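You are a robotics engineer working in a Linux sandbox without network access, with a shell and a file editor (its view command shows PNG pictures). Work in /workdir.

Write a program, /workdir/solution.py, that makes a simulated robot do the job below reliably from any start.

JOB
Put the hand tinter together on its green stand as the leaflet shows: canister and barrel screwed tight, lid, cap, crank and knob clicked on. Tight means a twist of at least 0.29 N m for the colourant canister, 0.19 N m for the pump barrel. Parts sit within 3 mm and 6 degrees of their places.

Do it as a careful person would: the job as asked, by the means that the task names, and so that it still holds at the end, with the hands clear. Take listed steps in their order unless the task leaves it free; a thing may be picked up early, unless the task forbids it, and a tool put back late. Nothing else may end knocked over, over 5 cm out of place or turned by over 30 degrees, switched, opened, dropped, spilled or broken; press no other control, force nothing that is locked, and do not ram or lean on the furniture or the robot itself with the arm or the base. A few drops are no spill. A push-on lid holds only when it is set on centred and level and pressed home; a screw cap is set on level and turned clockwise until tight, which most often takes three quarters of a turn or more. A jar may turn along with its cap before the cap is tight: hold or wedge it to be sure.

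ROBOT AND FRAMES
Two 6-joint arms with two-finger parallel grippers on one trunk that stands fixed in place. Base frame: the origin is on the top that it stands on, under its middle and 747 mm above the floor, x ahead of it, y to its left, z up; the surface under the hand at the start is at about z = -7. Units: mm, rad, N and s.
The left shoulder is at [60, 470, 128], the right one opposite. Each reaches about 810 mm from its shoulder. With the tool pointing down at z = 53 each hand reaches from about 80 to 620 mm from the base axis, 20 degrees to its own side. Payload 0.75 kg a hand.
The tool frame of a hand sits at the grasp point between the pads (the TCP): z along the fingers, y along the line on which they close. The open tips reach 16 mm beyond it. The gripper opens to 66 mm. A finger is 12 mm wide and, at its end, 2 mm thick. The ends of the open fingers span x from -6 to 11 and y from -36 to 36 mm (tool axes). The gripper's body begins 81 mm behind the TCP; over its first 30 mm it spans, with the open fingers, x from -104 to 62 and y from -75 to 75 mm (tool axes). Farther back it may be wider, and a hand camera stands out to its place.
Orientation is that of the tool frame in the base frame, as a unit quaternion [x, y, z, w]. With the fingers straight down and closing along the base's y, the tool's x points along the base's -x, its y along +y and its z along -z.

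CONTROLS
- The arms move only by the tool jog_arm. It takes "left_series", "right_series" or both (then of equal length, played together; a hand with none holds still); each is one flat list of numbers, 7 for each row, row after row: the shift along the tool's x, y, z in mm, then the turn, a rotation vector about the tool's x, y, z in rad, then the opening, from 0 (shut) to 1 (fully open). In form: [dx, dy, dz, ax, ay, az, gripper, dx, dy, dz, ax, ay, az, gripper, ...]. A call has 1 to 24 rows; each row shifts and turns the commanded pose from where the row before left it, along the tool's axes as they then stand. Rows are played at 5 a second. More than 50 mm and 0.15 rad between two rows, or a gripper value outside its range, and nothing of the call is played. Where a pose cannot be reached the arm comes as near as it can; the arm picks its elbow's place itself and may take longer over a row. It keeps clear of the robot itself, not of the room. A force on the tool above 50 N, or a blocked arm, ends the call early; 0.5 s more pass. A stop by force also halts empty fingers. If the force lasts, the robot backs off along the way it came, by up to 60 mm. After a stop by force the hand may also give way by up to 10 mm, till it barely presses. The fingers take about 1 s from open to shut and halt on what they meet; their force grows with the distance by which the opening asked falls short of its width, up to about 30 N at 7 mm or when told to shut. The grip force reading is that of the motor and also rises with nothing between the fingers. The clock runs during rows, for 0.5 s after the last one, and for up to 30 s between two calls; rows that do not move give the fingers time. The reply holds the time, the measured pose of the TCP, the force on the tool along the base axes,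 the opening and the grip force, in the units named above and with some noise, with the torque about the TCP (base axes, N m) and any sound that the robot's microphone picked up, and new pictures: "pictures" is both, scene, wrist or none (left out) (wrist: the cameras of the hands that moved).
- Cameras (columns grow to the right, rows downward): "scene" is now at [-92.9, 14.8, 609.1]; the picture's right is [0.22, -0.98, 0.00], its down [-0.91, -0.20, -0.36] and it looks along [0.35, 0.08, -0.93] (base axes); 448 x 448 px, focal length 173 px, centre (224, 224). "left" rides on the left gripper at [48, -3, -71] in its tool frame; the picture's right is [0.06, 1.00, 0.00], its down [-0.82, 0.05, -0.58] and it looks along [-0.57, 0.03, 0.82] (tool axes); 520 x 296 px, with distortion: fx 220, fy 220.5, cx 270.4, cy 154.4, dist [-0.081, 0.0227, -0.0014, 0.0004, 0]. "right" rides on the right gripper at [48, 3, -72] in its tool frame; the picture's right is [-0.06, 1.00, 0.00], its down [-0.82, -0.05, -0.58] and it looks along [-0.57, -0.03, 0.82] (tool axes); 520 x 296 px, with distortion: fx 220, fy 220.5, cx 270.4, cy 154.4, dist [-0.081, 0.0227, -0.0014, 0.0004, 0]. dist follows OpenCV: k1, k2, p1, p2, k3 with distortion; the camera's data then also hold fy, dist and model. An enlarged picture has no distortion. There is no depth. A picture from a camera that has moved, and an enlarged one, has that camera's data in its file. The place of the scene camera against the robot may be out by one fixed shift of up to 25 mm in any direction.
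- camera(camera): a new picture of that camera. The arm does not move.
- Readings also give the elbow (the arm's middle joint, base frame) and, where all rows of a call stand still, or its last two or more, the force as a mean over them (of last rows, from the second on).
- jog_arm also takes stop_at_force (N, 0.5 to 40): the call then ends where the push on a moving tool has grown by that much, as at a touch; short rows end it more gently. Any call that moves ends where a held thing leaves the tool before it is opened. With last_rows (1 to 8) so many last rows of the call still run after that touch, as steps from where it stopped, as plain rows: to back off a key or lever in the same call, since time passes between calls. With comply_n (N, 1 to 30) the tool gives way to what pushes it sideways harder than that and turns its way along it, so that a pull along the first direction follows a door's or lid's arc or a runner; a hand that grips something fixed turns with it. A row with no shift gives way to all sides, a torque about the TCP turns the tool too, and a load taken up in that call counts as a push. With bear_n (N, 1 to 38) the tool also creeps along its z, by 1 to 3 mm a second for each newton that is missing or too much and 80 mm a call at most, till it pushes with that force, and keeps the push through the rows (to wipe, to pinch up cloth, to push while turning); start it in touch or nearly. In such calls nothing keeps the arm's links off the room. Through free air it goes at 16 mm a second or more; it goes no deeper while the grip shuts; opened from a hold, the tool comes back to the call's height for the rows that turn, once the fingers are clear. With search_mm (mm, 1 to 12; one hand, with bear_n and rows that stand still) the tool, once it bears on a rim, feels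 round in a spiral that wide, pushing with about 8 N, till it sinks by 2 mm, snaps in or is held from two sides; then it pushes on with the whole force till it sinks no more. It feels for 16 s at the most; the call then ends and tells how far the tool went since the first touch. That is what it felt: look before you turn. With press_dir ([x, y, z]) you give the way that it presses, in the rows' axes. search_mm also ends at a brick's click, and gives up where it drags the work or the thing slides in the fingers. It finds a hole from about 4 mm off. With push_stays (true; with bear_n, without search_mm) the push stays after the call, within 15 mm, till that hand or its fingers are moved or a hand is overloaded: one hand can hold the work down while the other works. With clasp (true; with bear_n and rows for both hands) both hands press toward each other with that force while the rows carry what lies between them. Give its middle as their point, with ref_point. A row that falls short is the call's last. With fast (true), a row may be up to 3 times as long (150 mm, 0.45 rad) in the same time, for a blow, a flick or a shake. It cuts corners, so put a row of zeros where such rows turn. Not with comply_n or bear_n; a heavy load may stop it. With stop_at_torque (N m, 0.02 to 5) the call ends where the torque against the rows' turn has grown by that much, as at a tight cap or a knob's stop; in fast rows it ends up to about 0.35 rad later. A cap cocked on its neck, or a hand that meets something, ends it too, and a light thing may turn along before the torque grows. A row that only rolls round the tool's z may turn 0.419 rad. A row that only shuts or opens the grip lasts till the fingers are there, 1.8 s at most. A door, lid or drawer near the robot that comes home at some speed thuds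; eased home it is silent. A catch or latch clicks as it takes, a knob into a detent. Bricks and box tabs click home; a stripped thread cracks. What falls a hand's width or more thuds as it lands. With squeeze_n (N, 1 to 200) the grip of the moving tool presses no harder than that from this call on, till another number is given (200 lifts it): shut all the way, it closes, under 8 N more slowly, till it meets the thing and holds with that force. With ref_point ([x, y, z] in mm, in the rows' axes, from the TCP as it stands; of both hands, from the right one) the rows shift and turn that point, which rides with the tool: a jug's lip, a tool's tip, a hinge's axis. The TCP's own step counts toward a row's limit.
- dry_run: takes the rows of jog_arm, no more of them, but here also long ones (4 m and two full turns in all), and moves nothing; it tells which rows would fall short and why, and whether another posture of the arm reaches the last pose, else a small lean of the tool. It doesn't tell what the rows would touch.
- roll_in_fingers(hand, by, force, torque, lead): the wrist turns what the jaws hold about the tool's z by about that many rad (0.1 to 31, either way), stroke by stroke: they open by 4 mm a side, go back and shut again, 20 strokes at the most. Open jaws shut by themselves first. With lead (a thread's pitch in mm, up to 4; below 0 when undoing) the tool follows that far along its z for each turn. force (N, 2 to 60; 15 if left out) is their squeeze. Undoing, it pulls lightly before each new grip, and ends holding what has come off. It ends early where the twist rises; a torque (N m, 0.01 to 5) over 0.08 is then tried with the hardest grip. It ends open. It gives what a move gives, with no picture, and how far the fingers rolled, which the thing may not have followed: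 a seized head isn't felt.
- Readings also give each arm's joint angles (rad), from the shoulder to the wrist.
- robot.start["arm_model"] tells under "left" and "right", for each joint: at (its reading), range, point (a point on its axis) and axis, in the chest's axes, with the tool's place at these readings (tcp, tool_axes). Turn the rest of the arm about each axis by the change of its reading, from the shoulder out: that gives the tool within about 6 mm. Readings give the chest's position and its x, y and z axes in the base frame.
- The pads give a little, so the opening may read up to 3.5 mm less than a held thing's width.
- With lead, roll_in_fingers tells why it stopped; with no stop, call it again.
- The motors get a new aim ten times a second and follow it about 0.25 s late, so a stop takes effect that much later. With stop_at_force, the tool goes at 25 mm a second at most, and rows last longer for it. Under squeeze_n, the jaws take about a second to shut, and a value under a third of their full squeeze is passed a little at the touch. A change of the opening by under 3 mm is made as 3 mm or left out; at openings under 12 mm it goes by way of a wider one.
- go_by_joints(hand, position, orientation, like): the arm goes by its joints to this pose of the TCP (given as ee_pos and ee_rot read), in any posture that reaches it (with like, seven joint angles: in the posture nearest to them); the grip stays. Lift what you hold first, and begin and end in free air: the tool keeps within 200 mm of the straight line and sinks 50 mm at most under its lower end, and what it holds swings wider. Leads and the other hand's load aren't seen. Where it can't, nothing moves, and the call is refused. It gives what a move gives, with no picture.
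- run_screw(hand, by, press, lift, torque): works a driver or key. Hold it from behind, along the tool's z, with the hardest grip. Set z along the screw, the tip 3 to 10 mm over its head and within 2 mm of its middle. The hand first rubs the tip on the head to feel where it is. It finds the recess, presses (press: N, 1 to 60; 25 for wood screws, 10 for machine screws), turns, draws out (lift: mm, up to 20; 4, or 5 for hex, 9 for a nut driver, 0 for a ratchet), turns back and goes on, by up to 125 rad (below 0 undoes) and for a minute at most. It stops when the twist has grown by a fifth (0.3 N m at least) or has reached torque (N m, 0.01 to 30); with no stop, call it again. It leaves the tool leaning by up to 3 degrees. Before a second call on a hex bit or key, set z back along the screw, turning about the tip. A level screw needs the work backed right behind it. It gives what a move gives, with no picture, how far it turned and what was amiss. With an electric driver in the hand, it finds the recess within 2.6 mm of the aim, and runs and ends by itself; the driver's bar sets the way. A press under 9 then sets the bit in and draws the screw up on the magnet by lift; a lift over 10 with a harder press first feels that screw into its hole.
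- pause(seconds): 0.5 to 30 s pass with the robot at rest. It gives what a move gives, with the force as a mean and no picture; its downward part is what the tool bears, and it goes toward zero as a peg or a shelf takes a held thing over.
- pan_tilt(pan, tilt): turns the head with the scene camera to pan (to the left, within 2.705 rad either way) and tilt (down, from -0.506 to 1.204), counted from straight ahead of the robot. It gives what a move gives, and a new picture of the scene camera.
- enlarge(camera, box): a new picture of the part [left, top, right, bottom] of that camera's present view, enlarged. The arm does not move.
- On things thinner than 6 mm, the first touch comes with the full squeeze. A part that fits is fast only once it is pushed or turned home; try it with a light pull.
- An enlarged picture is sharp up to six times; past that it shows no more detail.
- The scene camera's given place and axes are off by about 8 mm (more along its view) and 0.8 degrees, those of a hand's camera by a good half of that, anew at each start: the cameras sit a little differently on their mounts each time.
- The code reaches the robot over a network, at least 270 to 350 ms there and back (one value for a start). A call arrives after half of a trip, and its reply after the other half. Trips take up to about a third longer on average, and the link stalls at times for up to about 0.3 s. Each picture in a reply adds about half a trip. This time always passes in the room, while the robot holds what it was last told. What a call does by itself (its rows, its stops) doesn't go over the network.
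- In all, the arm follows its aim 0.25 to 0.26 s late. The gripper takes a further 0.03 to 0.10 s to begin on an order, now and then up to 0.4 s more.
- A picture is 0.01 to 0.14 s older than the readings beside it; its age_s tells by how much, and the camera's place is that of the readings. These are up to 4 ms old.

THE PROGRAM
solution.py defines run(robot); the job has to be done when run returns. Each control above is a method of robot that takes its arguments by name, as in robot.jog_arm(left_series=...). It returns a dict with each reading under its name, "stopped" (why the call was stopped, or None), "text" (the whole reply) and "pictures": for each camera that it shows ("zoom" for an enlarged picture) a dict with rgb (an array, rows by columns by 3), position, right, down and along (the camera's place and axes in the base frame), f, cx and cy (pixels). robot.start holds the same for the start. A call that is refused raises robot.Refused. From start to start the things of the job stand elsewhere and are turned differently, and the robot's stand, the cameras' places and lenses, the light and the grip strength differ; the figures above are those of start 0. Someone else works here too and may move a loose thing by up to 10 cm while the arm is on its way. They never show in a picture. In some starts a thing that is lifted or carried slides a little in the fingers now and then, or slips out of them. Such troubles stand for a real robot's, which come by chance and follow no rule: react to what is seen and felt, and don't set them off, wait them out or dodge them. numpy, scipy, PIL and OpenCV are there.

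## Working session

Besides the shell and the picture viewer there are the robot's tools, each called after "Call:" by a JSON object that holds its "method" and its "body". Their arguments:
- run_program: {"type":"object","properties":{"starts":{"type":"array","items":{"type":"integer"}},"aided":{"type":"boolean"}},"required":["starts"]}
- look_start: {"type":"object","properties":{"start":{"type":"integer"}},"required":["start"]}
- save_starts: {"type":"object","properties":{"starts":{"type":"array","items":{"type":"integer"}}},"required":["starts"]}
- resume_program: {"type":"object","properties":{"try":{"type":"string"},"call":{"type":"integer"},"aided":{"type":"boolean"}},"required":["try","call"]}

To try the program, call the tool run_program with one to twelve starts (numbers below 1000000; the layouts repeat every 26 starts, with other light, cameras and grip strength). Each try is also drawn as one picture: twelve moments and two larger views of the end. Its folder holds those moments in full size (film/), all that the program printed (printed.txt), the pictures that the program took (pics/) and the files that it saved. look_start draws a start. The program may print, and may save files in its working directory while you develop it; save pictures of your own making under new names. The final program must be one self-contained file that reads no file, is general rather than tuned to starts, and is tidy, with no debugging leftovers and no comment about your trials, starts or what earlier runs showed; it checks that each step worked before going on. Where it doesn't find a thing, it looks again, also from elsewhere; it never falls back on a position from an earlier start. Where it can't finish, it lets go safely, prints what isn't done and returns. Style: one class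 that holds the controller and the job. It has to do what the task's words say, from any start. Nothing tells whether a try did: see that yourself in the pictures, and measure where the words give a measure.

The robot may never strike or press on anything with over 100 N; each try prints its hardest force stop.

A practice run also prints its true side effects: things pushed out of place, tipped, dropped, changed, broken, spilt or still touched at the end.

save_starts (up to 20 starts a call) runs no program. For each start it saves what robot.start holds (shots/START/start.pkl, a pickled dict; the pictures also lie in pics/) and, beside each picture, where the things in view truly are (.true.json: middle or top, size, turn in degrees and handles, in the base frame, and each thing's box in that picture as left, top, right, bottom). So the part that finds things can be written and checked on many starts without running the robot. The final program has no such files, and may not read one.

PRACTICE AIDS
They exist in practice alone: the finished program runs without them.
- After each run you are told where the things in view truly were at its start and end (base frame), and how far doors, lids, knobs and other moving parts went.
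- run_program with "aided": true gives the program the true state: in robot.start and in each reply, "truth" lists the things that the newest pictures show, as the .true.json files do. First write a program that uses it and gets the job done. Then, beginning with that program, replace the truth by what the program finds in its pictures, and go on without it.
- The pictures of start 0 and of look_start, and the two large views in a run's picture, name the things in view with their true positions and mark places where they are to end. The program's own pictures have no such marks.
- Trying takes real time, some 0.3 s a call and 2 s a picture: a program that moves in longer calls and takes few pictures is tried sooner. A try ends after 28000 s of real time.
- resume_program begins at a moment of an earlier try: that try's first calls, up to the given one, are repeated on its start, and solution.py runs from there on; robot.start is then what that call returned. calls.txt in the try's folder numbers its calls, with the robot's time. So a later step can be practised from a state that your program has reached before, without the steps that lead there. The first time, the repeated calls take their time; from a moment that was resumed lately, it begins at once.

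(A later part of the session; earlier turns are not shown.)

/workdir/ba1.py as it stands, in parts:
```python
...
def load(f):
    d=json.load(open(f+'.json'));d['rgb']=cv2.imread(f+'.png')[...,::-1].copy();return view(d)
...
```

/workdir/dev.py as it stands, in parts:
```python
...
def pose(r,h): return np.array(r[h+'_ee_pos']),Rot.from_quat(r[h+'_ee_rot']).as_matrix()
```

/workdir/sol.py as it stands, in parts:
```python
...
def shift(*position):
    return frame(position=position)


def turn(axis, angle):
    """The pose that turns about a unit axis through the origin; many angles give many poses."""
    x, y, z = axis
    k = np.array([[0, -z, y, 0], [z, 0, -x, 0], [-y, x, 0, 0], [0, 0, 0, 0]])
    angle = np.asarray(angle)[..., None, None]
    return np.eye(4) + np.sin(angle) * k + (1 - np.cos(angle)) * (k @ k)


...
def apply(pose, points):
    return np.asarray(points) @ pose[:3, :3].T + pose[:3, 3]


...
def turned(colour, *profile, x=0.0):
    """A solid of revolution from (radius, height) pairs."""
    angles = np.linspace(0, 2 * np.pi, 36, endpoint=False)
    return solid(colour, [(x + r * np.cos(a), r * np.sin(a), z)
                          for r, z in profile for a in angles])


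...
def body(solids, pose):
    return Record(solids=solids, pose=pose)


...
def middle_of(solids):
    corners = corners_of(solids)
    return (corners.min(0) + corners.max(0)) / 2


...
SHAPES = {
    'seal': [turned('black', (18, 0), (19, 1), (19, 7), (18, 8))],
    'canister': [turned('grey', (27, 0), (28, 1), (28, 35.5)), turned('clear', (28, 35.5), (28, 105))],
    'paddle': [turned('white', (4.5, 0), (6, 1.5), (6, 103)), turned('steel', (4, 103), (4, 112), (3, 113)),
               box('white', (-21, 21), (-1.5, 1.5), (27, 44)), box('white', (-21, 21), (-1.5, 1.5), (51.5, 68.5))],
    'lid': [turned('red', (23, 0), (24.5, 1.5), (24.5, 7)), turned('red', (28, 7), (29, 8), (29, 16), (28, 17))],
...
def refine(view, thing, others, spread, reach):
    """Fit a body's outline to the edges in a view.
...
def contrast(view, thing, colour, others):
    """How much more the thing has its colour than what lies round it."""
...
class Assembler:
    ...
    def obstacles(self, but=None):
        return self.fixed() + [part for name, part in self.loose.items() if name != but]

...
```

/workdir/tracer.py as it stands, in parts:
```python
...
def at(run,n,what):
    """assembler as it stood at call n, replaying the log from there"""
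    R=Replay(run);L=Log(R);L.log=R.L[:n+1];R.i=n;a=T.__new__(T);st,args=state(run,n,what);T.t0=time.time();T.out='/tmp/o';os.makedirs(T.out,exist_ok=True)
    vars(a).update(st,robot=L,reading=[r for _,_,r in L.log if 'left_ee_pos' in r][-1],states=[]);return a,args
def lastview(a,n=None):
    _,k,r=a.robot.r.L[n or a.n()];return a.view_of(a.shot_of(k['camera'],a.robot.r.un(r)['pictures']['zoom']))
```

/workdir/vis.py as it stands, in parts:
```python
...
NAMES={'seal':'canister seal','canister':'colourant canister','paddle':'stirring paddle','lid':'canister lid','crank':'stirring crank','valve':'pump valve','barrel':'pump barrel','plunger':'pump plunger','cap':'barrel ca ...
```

View /tmp/m.png

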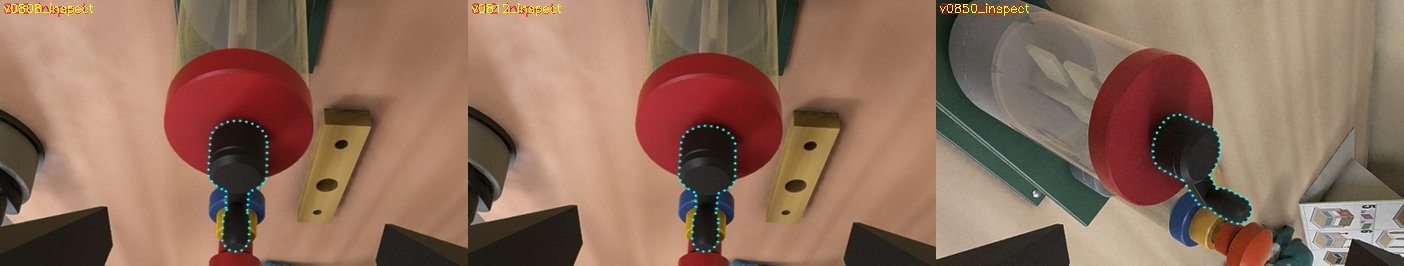

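```bash
cd /workdir; cat t7.py; cat > t16.py <<'E'
# per-solid support of canister/barrel looks: as found, and flipped
from tracer import *
import io,contextlib
def truth_of(r,name):
    t=[t for t in r.get('truth',[]) if t['name']==NAMES[name]];return t[0] if t else None
for d in sorted(glob.glob('runs/'+sys.argv[1])):
    run=d[5:]
    if not os.path.exists(d+'/states.pkl'): continue
    out=[]
    for n,what,args,_ in pickle.load(open(d+'/states.pkl','rb')):
        if what=='look_over' and args[1] in('canister','barrel') and len(out)<9:
            a,_=at(run,n,what);name=args[1];v=lastview(a,n+1);t=truth_of(a.robot.r.L[n+1][2],name)
            old=a.loose[name];others=a.obstacles(name)
            f=max((refine(v,body(SHAPES[name],shift(*4.5*w)@old.pose),others,[4,4,1.5,.01,.01,.1],4) for w in (0*X,X,Y,-X,-Y)),key=lambda f:f.support)
            c=contrast(v,f,'grey',others)
            def sup(pose):
                g=refine(v,body(SHAPES[name][1:],pose),others+[body([turned('clear',(29 if name=='canister' else 19,-1),(29 if name=='canister' else 19,38 if name=='canister' else 33))],pose)],[.3,.3,.3,.01,.01,.01],1);return '%.2f(%.1f)'%(g.support,g.shown)
            h=SHAPES[name][0].corners[:,2].max()
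            out.append('%s%d %s e%s s%.2f c%.2f T%s F%s'%(name[0],n,'U' if f.pose[2,2]>.9 else 'L',t and '%.0f'%norm((apply(f.pose,middle_of(f.solids))-t['centre'])[:2]),f.support,c,sup(f.pose),sup(f.pose@shift(0,0,h)@turn(X,np.pi)) if f.pose[2,2]<.9 else ''))
    print(run[9:],' | '.join(out),flush=True)
E
./py t16.py '049_start*'
```

```text
from t4 import *
F=[];rt=sol.rated
def spy(v,k,f,o,e=None): f=rt(v,k,f,o,e);f.c=contrast(v,f,k.colour,o);f.S=f.solids;F.append(f);return f
sol.rated=spy
ims=[]
for spec in sys.argv[1:]:
    run,ns=spec.split(':');ns=[int(x) for x in ns.split(',')]
    for a,(side,name,r) in cases(run,'look_over'):
        if a.n()+1 not in ns: continue
        v=lastview(a,a.n()+1);F.clear();f=a.sight_again(v,name);old=a.loose[name]
        print(run,a.n()+1,name,' | '.join('r%.2f s%.2f a%.2f c%.2f sh%.1f %s'%(f.rating,f.support,f.all_round,f.c,f.shown,(f.place-old.place).round()) for f in F))
        b=max(F,key=lambda f:f.support);ims.append(np.vstack([draw(v,[body(b.S,b.pose)],1,others=False),cv2.cvtColor(np.uint8(255*likeness(v,KINDS[name].colour)),cv2.COLOR_GRAY2BGR)]))
cv2.imwrite('/tmp/m.jpg',cv2.resize(np.hstack(ims),None,fx=min(1,3.4/len(ims)),fy=min(1,3.4/len(ims)),interpolation=cv2.INTER_AREA))
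12 c109 L e5 s0.57 c0.34 T0.65(1.0) F0.28(1.0) | c113 L e5 s0.61 c-0.20 T0.65(1.0) F0.22(1.0) | c126 L e5 s0.55 c0.35 T0.61(1.0) F0.30(1.0) | c130 L e5 s0.61 c-0.20 T0.65(1.0) F0.24(1.0) | c143 L e113 s0.20 c-0.05 T0.19(0.7) F0.00(0.0) | c148 L e71 s0.38 c0.90 T0.26(1.0) F0.26(0.2)
29 c117 L e6 s0.63 c0.54 T0.72(0.9) F0.17(0.2) | c121 L e6 s0.68 c0.49 T0.74(0.8) F0.07(0.2) | b465 L e64 s0.46 c0.60 T0.16(0.9) F0.49(0.6) | b469 L e65 s0.47 c0.61 T0.19(0.9) F0.59(0.5) | b475 L e2 s0.57 c0.35 T0.70(1.0) F0.32(0.9) | b509 U e6 s0.77 c0.51 T0.82(1.0) F | b513 U e6 s0.66 c0.51 T0.68(1.0) F
31 c120 L e6 s0.50 c0.46 T0.60(0.8) F0.00(0.0) | c124 L e6 s0.54 c0.44 T0.48(0.9) F0.00(0.0) | b410 L e7 s0.69 c0.86 T0.74(0.5) F0.10(1.0) | b414 L e8 s0.70 c0.83 T0.82(0.5) F0.07(1.0)
33 c102 L e7 s0.72 c0.64 T0.72(0.9) F0.07(0.3) | c106 L e8 s0.63 c0.62 T0.69(0.9) F0.05(0.3) | b429 L e2 s0.72 c0.14 T0.86(1.0) F0.14(1.0) | b433 L e2 s0.74 c0.04 T0.83(1.0) F0.19(1.0)
35 c133 L e6 s0.53 c0.67 T0.47(1.0) F0.17(1.0) | c137 L e5 s0.51 c0.66 T0.48(1.0) F0.23(1.0) | b410 L e3 s0.67 c0.62 T0.70(1.0) F0.15(1.0) | b414 L e4 s0.74 c0.61 T0.82(1.0) F0.19(1.0)
36 c110 L e9 s0.67 c0.61 T0.68(0.9) F0.35(0.1) | c114 L e9 s0.76 c0.61 T0.81(0.9) F0.00(0.0) | b406 L e5 s0.79 c0.81 T0.83(1.0) F0.15(1.0) | b410 L e5 s0.77 c0.82 T0.80(1.0) F0.27(1.0) | b444 U e4 s0.77 c0.73 T0.82(1.0) F | b448 U e4 s0.79 c0.73 T0.83(1.0) F
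38 c112 L e4 s0.78 c0.61 T0.83(1.0) F0.27(1.0) | c116 L e4 s0.74 c-0.25 T0.74(1.0) F0.20(1.0) | c129 L e4 s0.79 c0.56 T0.81(1.0) F0.37(1.0) | c133 L e4 s0.75 c-0.19 T0.78(1.0) F0.18(1.0) | c146 L e3 s0.78 c0.59 T0.82(1.0) F0.32(1.0) | c150 L e3 s0.76 c-0.19 T0.79(1.0) F0.18(1.0) | c163 L e629 s0.21 c0.08 T0.23(1.0) F0.21(1.0) | c168 L e696 s0.24 c-0.01 T0.26(1.0) F0.17(1.0) | c183 L e626 s0.26 c0.07 T0.27(1.0) F0.23(1.0)
52 c144 L e5 s0.63 c0.92 T0.66(0.5) F0.17(1.0) | b437 L e1 s0.74 c0.80 T0.78(1.0) F0.11(1.0) | b441 L e1 s0.70 c0.77 T0.73(1.0) F0.19(1.0) | b474 U e3 s0.68 c0.70 T0.76(1.0) F | b478 U e4 s0.60 c0.72 T0.64(1.0) F
53 c112 L e2 s0.62 c0.83 T0.60(1.0) F0.25(0.3) | c116 L e3 s0.71 c0.87 T0.69(1.0) F0.28(0.3) | b392 L e4 s0.64 c0.41 T0.72(0.9) F0.00(0.0) | b396 L e4 s0.58 c0.36 T0.70(1.0) F0.00(0.0) | b426 U e6 s0.74 c0.66 T0.84(1.0) F | b430 U e6 s0.77 c0.72 T0.80(1.0) F
54 c135 L e3 s0.62 c0.79 T0.64(0.8) F0.20(1.0) | c139 L e3 s0.67 c0.77 T0.72(0.8) F0.24(1.0) | c165 L e3 s0.68 c0.88 T0.72(1.0) F0.21(0.3) | c169 L e3 s0.68 c0.91 T0.71(1.0) F0.20(0.3) | b519 L e3 s0.63 c0.48 T0.57(1.0) F0.04(0.6) | b550 U e4 s0.77 c0.68 T0.83(1.0) F | b554 U e4 s0.75 c0.74 T0.86(1.0) F
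56 c144 L e3 s0.62 c0.92 T0.68(0.8) F0.14(1.0) | c148 L e3 s0.63 c0.73 T0.53(0.8) F0.09(1.0) | b449 L e3 s0.72 c0.56 T0.69(1.0) F0.16(0.6) | b479 U e2 s0.68 c0.10 T0.83(1.0) F | b483 U e3 s0.65 c0.45 T0.71(1.0) F
6 c105 L e0 s0.63 c0.87 T0.68(0.6) F0.20(1.0) | c109 L e1 s0.66 c0.80 T0.72(0.6) F0.14(1.0)
```

```bash
cd /workdir && ls && wc -l parts/* && cat parts/h_job.py
```

```text
__pycache__
ba0.py
ba1.py
ba2.py
bad.sh
build.sh
cal.pkl
cal0.py
cal1.py
cal2.py
cal3.py
cal4.py
cmdq.py
crank0.py
det0.py
det1.py
dev.py
dims0.py
dims1.py
ed.py
err0.py
err1.py
exp1.py
exp1a.py
fing.py
fing2.py
fit0.py
gt.pkl
gt.py
gt2.py
mech.py
mont.py
parts
pics
proto.py
py
rd.py
runs
scr.py
shots
show_gt.py
smoke.py
sol.py
solution.py
start0
t1.py
t10.py
t11.py
t12.py
t13.py
t14.py
t15.py
t16.py
t2.py
t3.py
t4.py
t5.py
t6.py
t7.py
t8.py
t9.py
tr.sh
tracer.py
vis.py
wrapper.py
   184 parts/a_geometry.py
   117 parts/b_models.py
   137 parts/c_vision.py
   250 parts/d_search.py
   130 parts/e_arm.py
   319 parts/f_control.py
   265 parts/g_seeing.py
   548 parts/h_job.py
  1950 total
    # ------------------------------------------------------------ choosing a grasp

    def ease(self, side, name, pose, rise):
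        """How well each grasp of a part at a pose can be come to, and left upward by rise."""
        grasps = grasps_of(name)
        tools = pose @ grasps.tools
        index = np.flatnonzero((tools[:, 2, 2] < -0.3) & (abs(tools[:, 2, 1]) < 0.55))
        tools = tools[index]
        q = inverse(side, np.array([tools, tools @ shift(0, 0, -20), tools @ shift(0, 0, -NEAR),
                                    shift(0, 0, min(rise / 2, 25)) @ tools, shift(0, 0, rise) @ tools]))
        score, others = np.full(len(index), -np.inf), self.obstacles(name) + self.limits
        for opening in np.unique(grasps.opening):
            some = np.flatnonzero(self.reaches(side, q).all(0) & (grasps.opening[index] == opening))
            balls = arm_balls(side, q[:, some], hand_balls(opening))
            above, slim = balls[..., 2] - balls[..., 3] - self.table.height, balls[..., 3] < 11
            high = np.where(slim, above - min(self.sunk(name, pose), 0) > 1.2, above > 4).all((0, 2))
            some, balls = some[high], balls[:, high]
            if len(some):
                slim = balls[0, 0, :, 3] < 11
                tips = clearance(balls[:, :, slim], others, 8).min(0)
                rest = clearance(balls[:, :, ~slim], others, 16).min(0)
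                trunk = clearance(placed(tools[some], hand_balls(opening)), self.trunk, 50)
                score[some] = np.where((tips > 1) & (rest > 1),
                                       1.5 * (tips - 8) + 0.8 * (rest - 16) + 0.2 * (trunk - 50), -np.inf)
        score -= awkwardness(q).max(0) + 8 * abs(tools[:, 2, 1])
        for bad in self.bad_grasps:
            score -= [5 * (norm(bad[:3, 3] - t[:3, 3]) < 25 and angle_between(bad, t) < 25 * DEG) for t in tools]
        good = score > -np.inf
        return Record(side=side, pose=pose, rise=rise, index=index[good], score=score[good], q=q[0, good])

    def sunk(self, name, pose):
        """The height of a part's lowest point over the table; below zero by the error of measurement."""
        return apply(pose, corners_of(SHAPES[name]))[:, 2].min() - self.table.height

    def carry(self, name, here, there):
        """The best way to take a part from one pose to another in one grip."""
        grasps = grasps_of(name)
        if not len(here.index) or not len(there.index):
            return Record(score=-np.inf)
        start = here.score - grasps.cost[here.index] - 1.5 * np.sqrt(abs(here.q - self.joints(here.side)).max(1))
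        total = start[:, None] + there.score - 0.5 * abs(here.q[:, None] - there.q).max(2)
        total[grasps.key[here.index, None] != grasps.key[there.index]] = -np.inf
        i, j = np.unravel_index(total.argmax(), total.shape)
        first, second = here.index[i], there.index[j]
        return Record(score=total[i, j], name=name, side=here.side, rise=here.rise, goal=there.pose, direct=False,
                      tool=here.pose @ grasps.tools[first], grasp=grasps.tools[second],
                      width=grasps.width[first], opening=grasps.opening[first])

    def plan(self, step, favoured):
        """How to move a part next: to its place, or to a spot where it can be gripped better."""
        name, pose = step.name, self.loose[step.name].pose
        entry = self.on_stand(step.x, step.entry)[:3, 3] - pose[:3, 3]
        rise = max(45, entry[2] + 12) if norm(entry[:2]) < 30 else 45
        home = self.ease('left', name, self.on_stand(step.x, step.rest), step.entry - step.rest + HOVER)
        here = [self.ease('left', name, pose, rise)]
        best = self.carry(name, here[0], home)
        best.direct = True
        best.score += 10 * (favoured == 'left')
        if best.score < -20 or favoured == 'right':
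            here = [h for h in (*here, self.ease('right', name, pose, rise)) if len(h.index)]
            for spot in self.free_spots(name) if here else []:
                for (stage, onward), h in product(self.stages(name, spot, home), here):
                    option = self.carry(name, h, stage if h.side == 'left' else self.ease('right', name, stage.pose, 45))
                    option.score += onward / 2 - 6 - 3 * (stage.pose[2, 2] < 0.9) + 10 * (h.side == favoured)
                    best = max(best, option, key=lambda o: o.score)
        return best if best.score > -np.inf else None

    def stages(self, name, spot, home):
        """The ways to set a part down on a spot, each with how well it gets home from there."""
        stages = [self.ease('left', name, shift(*spot) @ rest, 45) for rest in set_downs(name)]
        onward = [max(self.carry(name, stage, home).score, -150) for stage in stages]
        regrips = np.array([[self.carry(name, first, second).score - 15 for second in stages] for first in stages])
        for _ in range(2):
            onward = np.maximum(onward, (regrips + onward).max(1))
        return list(zip(stages, onward))

    def allowed_plan(self, step, favoured):
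        for _ in range(10):
            plan = self.plan(step, favoured)
            if not plan or all(self.allows(plan.side, plan.tool @ shift(0, 0, -back)) for back in (0, NEAR)):
                return plan
            self.bad_grasps += 10 * [plan.tool]
        return None

    def free_spots(self, name):
        """A few open places on the table, between the part and the stand."""
        points = np.array([(x, y, self.table.height) for x in range(120, 480, 30) for y in range(-150, 480, 30)])
        room = np.minimum(clearance(np.c_[points + 10 * Z, np.zeros(len(points))][:, None], self.obstacles(name), 110),
                          [inset(self.table, p) - 30 for p in points])
        merit = room - 0.08 * norm(points - self.last_seen[name], axis=1)
        merit[room < size_of(SHAPES[name]) / 2 + 5] = -np.inf
        chosen = []
        while len(chosen) < 5 and merit.max() > -np.inf:
            chosen.append(points[merit.argmax()])
            merit[norm(points - chosen[-1], axis=1) < 100] = -np.inf
        return chosen

    # ------------------------------------------------------------ handling

    def reach_for(self, step):
        """Bring a hand before a part, looking at it on the way, and return the plan that still holds."""
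        name, looked, hopeless = step.name, None, 0
        for count in range(9):
            if name not in self.loose:
                self.search(name)
                looked = None
            plan = self.allowed_plan(step, looked)
            if plan:
                side, before, far = plan.side, plan.tool @ shift(0, 0, -NEAR), plan.tool @ shift(0, 0, -FAR)
                left = untwist(inv(self.tool(side)) @ before)
                if looked == side and norm(left[:3]) < 12 + 2 * count and norm(left[3:]) < 0.3:
                    return plan
                self.call_on(side)
                if self.hands[side].opening != plan.opening:
                    self.grip(side, plan.opening)
                self.travel(side, far if looked != side and self.room(side, inverse(side, far[None]))[0] > 10 else before)
            else:
                hopeless += 1
                side = hopeless < 3 and self.peek(self.loose[name].place[None], np.ones(1))[0]
                if not side:
                    self.false_places.append((name, self.loose.pop(name).place))
                    raise Mishap('no hand can get at it')
            self.look_over(side, name, 110 if looked != side else 25 + size_of(SHAPES[name]) / 2)
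            looked = side
        raise Mishap('its place stays unsure')

    def take(self, plan):
        side, hand = plan.side, self.hands[plan.side]
        if hand.opening != plan.opening:
            self.grip(side, plan.opening)
        self.bad_grasps.append(plan.tool)
        self.reach_in(side, plan.tool)
        self.grip(side, 0, squeeze_n=SOFT_SQUEEZE if plan.name in SOFT else FULL_SQUEEZE)
        del self.loose[plan.name]
        if not (-9.5 if plan.name in SOFT else -5) < self.reading[side + '_width'] - plan.width < 2:
            raise Mishap('the grip missed')
        off = inv(self.tool(side)) @ plan.tool
        pose, site = off @ inv(plan.grasp), apply(off, PADS)
        pose = nudged(pose, site, np.r_[-site[1] * Y, pose[1, 2] * np.cross(Y, pose[:3, 2])])  # the pads square it up
        hand.load = Record(name=plan.name, solids=SHAPES[plan.name], width=plan.width, opening=plan.opening, pose=pose)
        if self.glide(side, shift(0, 0, plan.rise) @ self.tool(side), 5, stop_at_force=BUMP + 5):
            raise Mishap('it is caught')
        self.bad_grasps.pop()

    def reach_in(self, side, tool):
        """Bring the open fingers round something, moving along them."""
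        for back in (32, 18, 10, 4, 0):
            goal = tool @ shift(0, 0, -back)
            stopped = self.glide(side, goal, 4, free=back > 15, stop_at_force=BUMP)
            if stopped or (back < 15 and norm((self.tool(side) - goal)[:3, 3]) > 6):
                raise Mishap('the fingers met something')
        if norm((self.tool(side) - tool)[:3, 3]) > 1.7:
            self.glide(side, tool)

    def check_load(self, side, view):
        """Measure how the part lies between the fingers: it may have slid or swung."""
        load, tool = self.hands[side].load, self.tool(side)
        kind, local = KINDS[load.name], Record(**vars(view))
        local.pose, local.hidden_by = inv(tool) @ view.pose, [body(view.shot.fingers, np.eye(4))]
        others = [body(b.solids, inv(tool) @ b.pose) for b in self.mounted.values()]
        squash = 1 - (self.reading[side + '_width'] + 0.8) / load.width if load.name in SOFT else 0
        solids = moved(load.solids, frame(np.eye(3) - squash * np.outer(load.pose[1, :3], load.pose[1, :3])))

        def fit_from(slide, swing):
            pose = nudged(load.pose, PADS, np.r_[-slide * tool[2, :3] * (1, 0, 1), swing * DEG * Y])
            fit = refine(local, body(solids, pose), others, [1.8, 0.8, 1.8, 0.02, 0.05, 0.04], 3.5)
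            change = fit.pose @ inv(load.pose)
            surprise = np.hypot(norm(apply(change, PADS) - PADS) / 3, angle_between(fit.pose, load.pose) / (4 * DEG))
            fit.rating = (fit.support + fit.all_round) / 2 / kind.usual - 0.06 * np.log(1 + surprise ** 2)
            return fit

        slides = [s for s in (-16, -11, -7, -3, 0, 3, 7, 12, 17) if abs(s - 4) < max(9, size_of(solids) / 5)]
        fit = max((fit_from(*start) for start in product(slides, (0, -4, 4, -10, 10, -20, 20))),
                  key=lambda other: other.rating)
        if fit.rating < 0.5 or self.reading[side + '_width'] < 0.75 * load.width:
            raise Mishap('it does not lie well between the fingers')
        load.pose = fit.pose
        return fit

    def lower(self, side, pose, caught, rocks=0):
        """Lower the load to a pose, or until it bears on something. Returns the height of its foot.

        The joints are springs, so the length of a step bounds its push. Below caught it may push harder.
        """
        load, stalls = self.hands[side].load, 0
        reached = self.foot_height(side)
        while reached > pose[2, 3] and stalls < (4 if pose[2, 3] + 7 < reached < caught else 2) and not self.clicked:
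            if rocks > 0 and stalls < 2:
                self.rock(side, 3 + 1.5 * stalls)
            else:
                self.glide(side, shift(0, 0, reached - pose[2, 3] - 4 - stalls) @ pose @ inv(load.pose), 2.5)
            before, reached = reached, self.foot_height(side)
            stalls, rocks = (stalls + 1, rocks) if before - reached < 1.1 else (0, rocks - 1)
        return reached

    def let_go(self, side, level=None):
        hand = self.hands[side]
        self.relax(side)
        load, hand.load = hand.load, None
        pose = self.tool(side) @ load.pose
        self.note(load.name, Record(solids=load.solids, pose=pose, level=level, place=apply(pose, middle_of(load.solids))))
        self.grip(side, load.opening)
        self.withdraw(side)

    def set_down(self, side, pose):
        """Put the load on the table."""
        load = self.hands[side].load
        self.travel(side, shift(0, 0, 35) @ pose @ inv(load.pose))
        self.check_load(side, self.look(side, apply(self.tool(side) @ load.pose, middle_of(load.solids)), 60))
        self.come_down(side, shift(0, 0, 7) @ pose @ inv(load.pose))
        self.lower(side, shift(0, 0, -2) @ pose, -np.inf)
        self.let_go(side, self.table.height)

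    def fetch(self, step):
        """Get a part into the left hand, held so that it can go to its place."""
        for _ in range(5):
            plan = self.reach_for(step)
            self.take(plan)
            if plan.direct:
                return
            self.set_down(plan.side, plan.goal)
        raise Mishap('no good grip was found')

    # ------------------------------------------------------------ assembling

    def check_base(self, step, view, others):
        """Measure where what a part goes on lies, as this posture of the arm sees it."""
        stand = stand_pose(self.errors)
        solids = [s for name in step.on for s in moved(self.mounted[name].solids, inv(stand) @ self.mounted[name].pose)]
        others = others + [b for name, b in self.mounted.items() if name not in step.on]
        fit = refine(view, body(solids, stand), others, [2, 2, 1.5, 0.002, 0.002, 0.002], 3)
        self.bias = (fit.pose @ shift(step.x, 0, step.rest) - stand @ shift(step.x, 0, step.rest))[:3, 3]
        if fit.support < 0.4:
            self.bias = np.zeros(3)
        return fit

    def insert(self, step):
        """Set the part in the left hand on its place, and let go."""
        load = self.hands['left'].load
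        for _ in range(3):
            self.travel('left', self.on_stand(step.x, step.entry + HOVER) @ inv(load.pose))
            view = self.look_at_column(step, step.entry + HOVER)
            self.check_load('left', view)
            self.check_base(step, view, [body(load.solids, self.tool('left') @ load.pose)])
            start, end = (self.on_stand(step.x, height) @ inv(load.pose) for height in (step.entry + 5, step.rest))
            self.check_way(start, end)
            self.come_down('left', start)
            if self.feel_in(step):
< truncated lines 325-358 >
...      self.bear('left', force, 5 if reached > caught - 10 else 8, goal)
            before, reached = reached, self.foot_height('left')
            if reached < caught - 10 <= before:
                self.check_load('left', self.look_at_column(step, step.entry))
            if reached > caught or (inv(held) @ load.pose)[2, 3] > 12:
                break
            force += 3 * (before - reached < 5)
            stalls += before - reached < 1 and reached < home[2, 3] + 6
            reached = self.foot_height('left')
        return self.foot_height('left')

    def check_way(self, start, end):
        """Make sure that the hand, as it holds the part now, can go from one pose to another."""
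        q = inverse('left', between(start, end, 15))
        balls = hand_balls(self.hands['left'].load.opening)
        if not self.reaches('left', q).all() or clearance(arm_balls('left', q, balls), self.obstacles()).min() < -2:
            raise Mishap('it has moved too far between the fingers')

    def look_at_column(self, step, foot):
        low, high = min(foot, step.entry) - 30, max(foot, min(step.entry, step.caught + 30)) + step.height
        low = min(low, step.rest) if step.entry - step.rest < 50 else low
        return self.look_at('left', apply(self.on_stand(step.x, 0), turned('', (36, low), (36, high)).corners))

    def inspect(self, step, heights):
        """Look at a part's place. Tells whether the part stands there, its foot at one of some heights."""
        kind, view = KINDS[step.name], self.look_at_column(step, heights[0])
        self.check_base(step, view, [body(kind.solids, self.on_stand(step.x, heights[0]))])
        place, others = self.on_stand(step.x, 0), [b for name, b in self.mounted.items() if name != step.name]
        known = [inv(place) @ self.loose[step.name].pose] if step.name in self.loose else []
        known = [pose for pose in known if norm(pose[:2, 3]) < 40]

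        def fit_from(pose, spread):
            spreads = [spread, spread, 1 + spread, spread / 35, spread / 35, 0.15]
            fit = refine(view, body(kind.solids, place @ pose), others, spreads, 3.5 if pose[2, 2] > 0.95 else 7)
            fit = rated(view, kind, fit, others)
            if spread == 1:
                fit.rating = fit.all_round / kind.usual * ramp(fit.shown, 0.2, 0.45)
            return fit

        fit = best_of(fit_from(shift(0, 0, foot), 1) for foot in heights)
        rivals = [fit_from(shift(0, 0, foot), 1) for foot in np.arange(max(heights) + 5, step.entry + 3, 4)]
        if fit.rating < 0.85:
            rivals += [fit_from(pose, 5) for pose in known + misplacements(step)]
            rivals += [fit_from(turn(Z, way * DEG) @ shift(0, 0, heights[0]), 1)
                       for way in range(15, 0 if kind.is_round else 360, 15)]
        fit = max(fit, *rivals, key=lambda other: other.rating + 0.12 * (other is fit))
        offset = inv(place) @ fit.pose
        lean, heading = np.arccos(min(offset[2, 2], 1)), 0 if kind.is_round else np.arctan2(offset[1, 0], offset[0, 0])
        heading = np.arctan(np.tan(heading)) if step.name == 'paddle' else heading
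        stands = norm(offset[:2, 3]) < 3 and offset[2, 3] < max(heights) + 3.5 and max(lean / 2, abs(heading)) < 4 * DEG
        if fit.rating > 0.62:
            fit.level = None
            fit.stuck = norm(offset[:2, 3]) < 4.5 and offset[2, 3] < step.caught + 2 and abs(heading) < 4 * DEG
            self.note(step.name, fit)
        elif known:
            del self.loose[step.name]
        return fit.rating > 0.62 and stands

    def confirm(self, step, *heights):
        """Inspect a part from where the hand is, and if that leaves a doubt, from elsewhere too."""
        top, tool = self.on_stand(step.x, step.rest + step.height), self.tool('left')
        steepness = unit((tool @ self.mount('left') - top)[:3, 3])[2]
        if steepness < 0.975 and norm((tool - top)[:2, 3]) < 90 and self.inspect(step, heights):
            if steepness < 0.9 or self.loose[step.name].rating > 0.95:
                return True
        self.face(step)
        return self.inspect(step, heights)

    def free_sector(self, step, tool, opening):
        """The widest angle that the upright hand can roll through round a part, and the pose where that begins."""
        q = np.tile(inverse('left', tool), (59, 1))
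        q[:, 5] = np.linspace(-2.9, 2.9, 59) + self.offsets('left')[5]
        tools = forward('left', q)
        room = np.min([self.room('left', inverse('left', shift(0, 0, height) @ tools), opening, step.name)
                       for height in (step.home - step.rest, 0, 25)], 0)
        runs = [list(run) for free, run in groupby(range(len(room)), lambda i: room[i] > 2) if free]
        run = max(runs, key=len, default=[])
        if len(run) < 3:
            raise Mishap('there is no room to turn it')
        return 0.1 * (len(run) - 1), tools[run[0]]

    def screw(self, step):
        """Turn a part clockwise, stroke by stroke, until the twist shows that it is tight.

        The wrist springs back from such a stop, so last strokes follow in which the pads slip.
        """
        width, height, squeeze = SCREW_GRIPS[step.name]
        opening, clear = min(WIDEST, width + 12), step.height - height + 25
        stroke, first = self.free_sector(step, self.on_stand(step.x, step.rest + height + TIP) @ pointing(0), opening)
        self.grip('left', opening)
        self.travel('left', shift(0, 0, clear) @ first)
        if self.come_down('left', first, stop_at_force=BUMP):
            raise Mishap('the fingers met something')
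        total, limit, stops, tight = 0.0, TURNS + 4, 0, False
        while total < limit - 0.05:
            start = shift(0, 0, -min(total, TURNS) * LEAD) @ first
            self.roll(inverse('left', start)[5] - self.joints('left')[5], 0.35, 0)
            if norm((self.tool('left') - start)[:3, 3]) > 1.3:
                self.glide('left', start, free=True)
            self.grip('left', 0, squeeze_n=squeeze if total < TURNS + 0.5 or tight else FULL_SQUEEZE)
            if not -5 < self.reading['left_width'] - width < 2:
                raise Mishap('it is not between the fingers')
            before, angle = self.joints('left')[5], min(stroke, limit - total, max(TURNS - total, 0) + 0.7)
            stopped = self.roll(angle, 0.2 if total + angle < TURNS - 1 else 0.1, LEAD if total < TURNS else 0,
                                **({} if tight else {'stop_at_torque': 1.25 * step.torque}))
            total += max(self.joints('left')[5] - before, 0) if stopped else angle
            stops = stops + 1 if stopped else 0
            if stopped and (total > TURNS - 1 or stops == 3):
                tight, limit = True, total + 0.4
            self.grip('left', opening)
        self.glide('left', shift(0, 0, clear + 10) @ self.tool('left'))
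        return tight

    def roll(self, angle, step, lead, **options):
        """Turn the left hand about its own axis, going along it by lead for each rad."""
        self.anchor('left')
        hand, count = self.hands['left'], int(abs(angle) / step) + 1
        hand.command = inverse('left', forward('left', hand.command) @ shift(0, 0, lead * angle))
        hand.command[5] += angle
        return self.jog('left', np.tile([0, 0, lead, 0, 0, 1], (count, 1)) * angle / count, **options)

    def press(self, step, pose):
        """Press a part home with the fingertips, until it clicks if it is to. A stiff rod is held by its end."""
        stiff = step.name in STIFF
        height = corners_of([s for s in SHAPES[step.name] if abs(s.middle[0]) < 1])[:, 2].max() - 7 * stiff
        top, home = apply(pose, height * Z), self.on_stand(step.x, step.home + height)[:3, 3]
        tool = self.pressing_pose(step, top, home, pose[:3, 2])
        self.grip('left', step.tips)
        self.travel('left', shift(0, 0, 36) @ tool)
        if self.come_down('left', shift(0, 0, 5) @ tool, stop_at_force=BUMP):
            raise Mishap('the fingers met something')
        self.take_aim('left', (PAD_X, 0, TIP), top, True)
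        self.rock('left', 5)
        if stiff:
            self.grip('left', 0, squeeze_n=FULL_SQUEEZE)
        goal = shift(*home - top) @ tool
        forces = [15, 25, 33, 38] if step.snaps else list(range(10, 39, 4 if stiff else 8))
        while forces and self.tool('left')[2, 3] > goal[2, 3] + (-6 if step.snaps or stiff else 0.5):
            before = self.tool('left')[2, 3]
            self.bear('left', forces[0], 7, goal)
            if before - self.tool('left')[2, 3] < 6 and forces.pop(0) >= step.firmly and self.clicked:
                break
        if stiff:
            self.relax('left')
            self.grip('left', step.tips)
        self.glide('left', shift(0, 0, 40) @ self.tool('left'), 8)
        return self.clicked or not step.snaps

    def pressing_pose(self, step, top, home, axis):
        """The upright hand with its tips on a point, turned so that they would level a cocked part."""
        tools = shift(*top) @ pointing(self.random.uniform(0, 2 * np.pi, 60)) @ shift(-PAD_X, 0, -TIP)
        q = inverse('left', np.array([shift(*way) @ tools for way in (home - top, 0 * Z, 30 * Z)]))
        room = clearance(arm_balls('left', np.nan_to_num(q), hand_balls(step.tips)[hand_balls(0)[:, 3] > 2]),
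                         self.obstacles(step.name), 12).min(0)
        merit = room + 50 * abs(tools[:, :3, 1] @ axis) - awkwardness(q[0]) - abs(q[0] - self.joints('left')).max(1)
        merit[~(self.reaches('left', q).all(0) & (room > 0))] = -np.inf
        if merit.max() == -np.inf:
            raise Mishap('there is no room to press it')
        return tools[merit.argmax()]

    @contextmanager
    def avoiding(self, thing):
        self.furniture.append(thing)
        try:
            yield
        finally:
            self.furniture.pop()

    def face(self, step):
        """Bring the open left hand where it sees a part's place aslant."""
        self.call_on('left')
        self.grip('left', WIDEST)
        target = self.on_stand(step.x, step.rest + step.height / 2)[:3, 3]
        column = turned('', (30, DECK), (30, min(step.entry, step.caught + 60) + step.height))
        with self.avoiding(body([column], self.on_stand(step.x, 0))):
            options = self.vantages('left', target, (150 + step.height / 2, 200 + step.height / 2), 12)
            options = self.random.permutation(options)[:60]
            if not len(options):
                raise Mishap('its place cannot be looked at')
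            part = body(SHAPES[step.name], self.on_stand(step.x, step.rest))
            others = [b for name, b in self.mounted.items() if name != step.name]
            cameras = [Record(pose=tool @ self.mount('left'), hidden_by=[], **vars(HAND_LENS))
                       for tool in forward('left', options)]
            cost = [8 * abs(unit(c.pose[:3, 3] - target)[2] - 0.6) - 5 * outline(c, part, others).shown for c in cameras]
            cost += awkwardness(options) + abs(options - self.joints('left')).max(1) / 2
            self.travel('left', forward('left', options[cost.argmin()]))

    def recover(self):
        """After a mishap: put down what is still held, and draw the hands clear."""
        for side, hand in self.hands.items():
            if hand.load:
                self.put_away(side)
            elif norm(self.tool(side)[:3, 3] - PARKED[side][:3, 3]) > 60:
                if hand.opening == 0:
                    self.grip(side, min(WIDEST, self.reading[side + '_width'] + 12))
                self.withdraw(side)

    def put_away(self, side):
        """Lay the load on a free spot of the table, as it is held, feeling for the table."""
        load, tool = self.hands[side].load, self.tool(side)
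        try:
            self.withdraw(side)
            self.last_seen[load.name] = tool[:3, 3]
            below = apply(frame(tool[:3, :3]) @ load.pose, corners_of(load.solids))[:, 2].min()
            goals = np.array([shift(*spot + (30 - below) * Z) @ turn(Z, angle) @ frame(tool[:3, :3])
                              for spot in self.free_spots(load.name) for angle in (0, 0.7, -0.7, 1.5, -1.5)])
            room = self.room(side, inverse(side, goals.reshape(-1, 4, 4)))
            if len(room) and room.max() > 5:
                self.travel(side, goals[room.argmax()])
                self.lower(side, shift(0, 0, -45) @ self.tool(side) @ load.pose, -np.inf)
        finally:
            if self.hands[side].load:
                self.let_go(side, self.table.height)

    def fit_part(self, step):
        """One attempt at a step of the leaflet. A part that was pressed in vain is lifted and set on again."""
        seated = self.brought and self.confirm(step, step.rest, step.home) and not self.in_vain
        self.in_vain = False
        if not seated:
            self.clicked = False
            self.fetch(step)
            self.brought = True
            self.insert(step)
            seated = self.clicked or self.confirm(step, step.rest)
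        if not seated and not (step.tips and getattr(self.loose.get(step.name), 'stuck', False)):
            raise Mishap('it does not sit on its place')
        if step.torque and not self.screw(step):
            raise Mishap('it does not get tight')
        if not seated or step.firmly or (step.snaps and not self.clicked):
            self.in_vain = not self.press(step, self.on_stand(step.x, step.rest) if seated else self.loose[step.name].pose)
            if self.in_vain:
                raise Mishap('it does not click')
        if (not seated or step.home < step.rest) and not self.confirm(step, step.home):
            raise Mishap('it is not home')
        self.loose.pop(step.name, None)
        self.mounted[step.name] = body(SHAPES[step.name], stand_pose(self.errors) @ shift(step.x, 0, step.home))

    def try_step(self, step):
        """Carry out a step. If it was done before, make sure that it still holds."""
        self.clicked = self.brought = self.mounted.pop(step.name, None) is not None
        self.in_vain = False
        for attempt in range(ATTEMPTS):
            try:
                if attempt:
                    self.recover()
                self.fit_part(step)
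                return
            except self.troubles as trouble:
                print(f'{step.name}: {trouble}')
        raise Mishap(f'the {step.name} could not be fitted')

    def run(self):
        try:
            self.get_ready()
            for step in STEPS + [step for step in STEPS if step.name in EXPOSED]:
                self.try_step(step)
        except self.troubles as trouble:
            print(f'Giving up: {trouble}. Not done: {", ".join(self.to_do())}.')
        for finish in (self.recover, lambda: self.park('left'), lambda: self.park('right')):
            try:
                finish()
            except self.troubles as trouble:
                print(f'While clearing the hands: {trouble}')


def run(robot):
    Assembler(robot).run()
```

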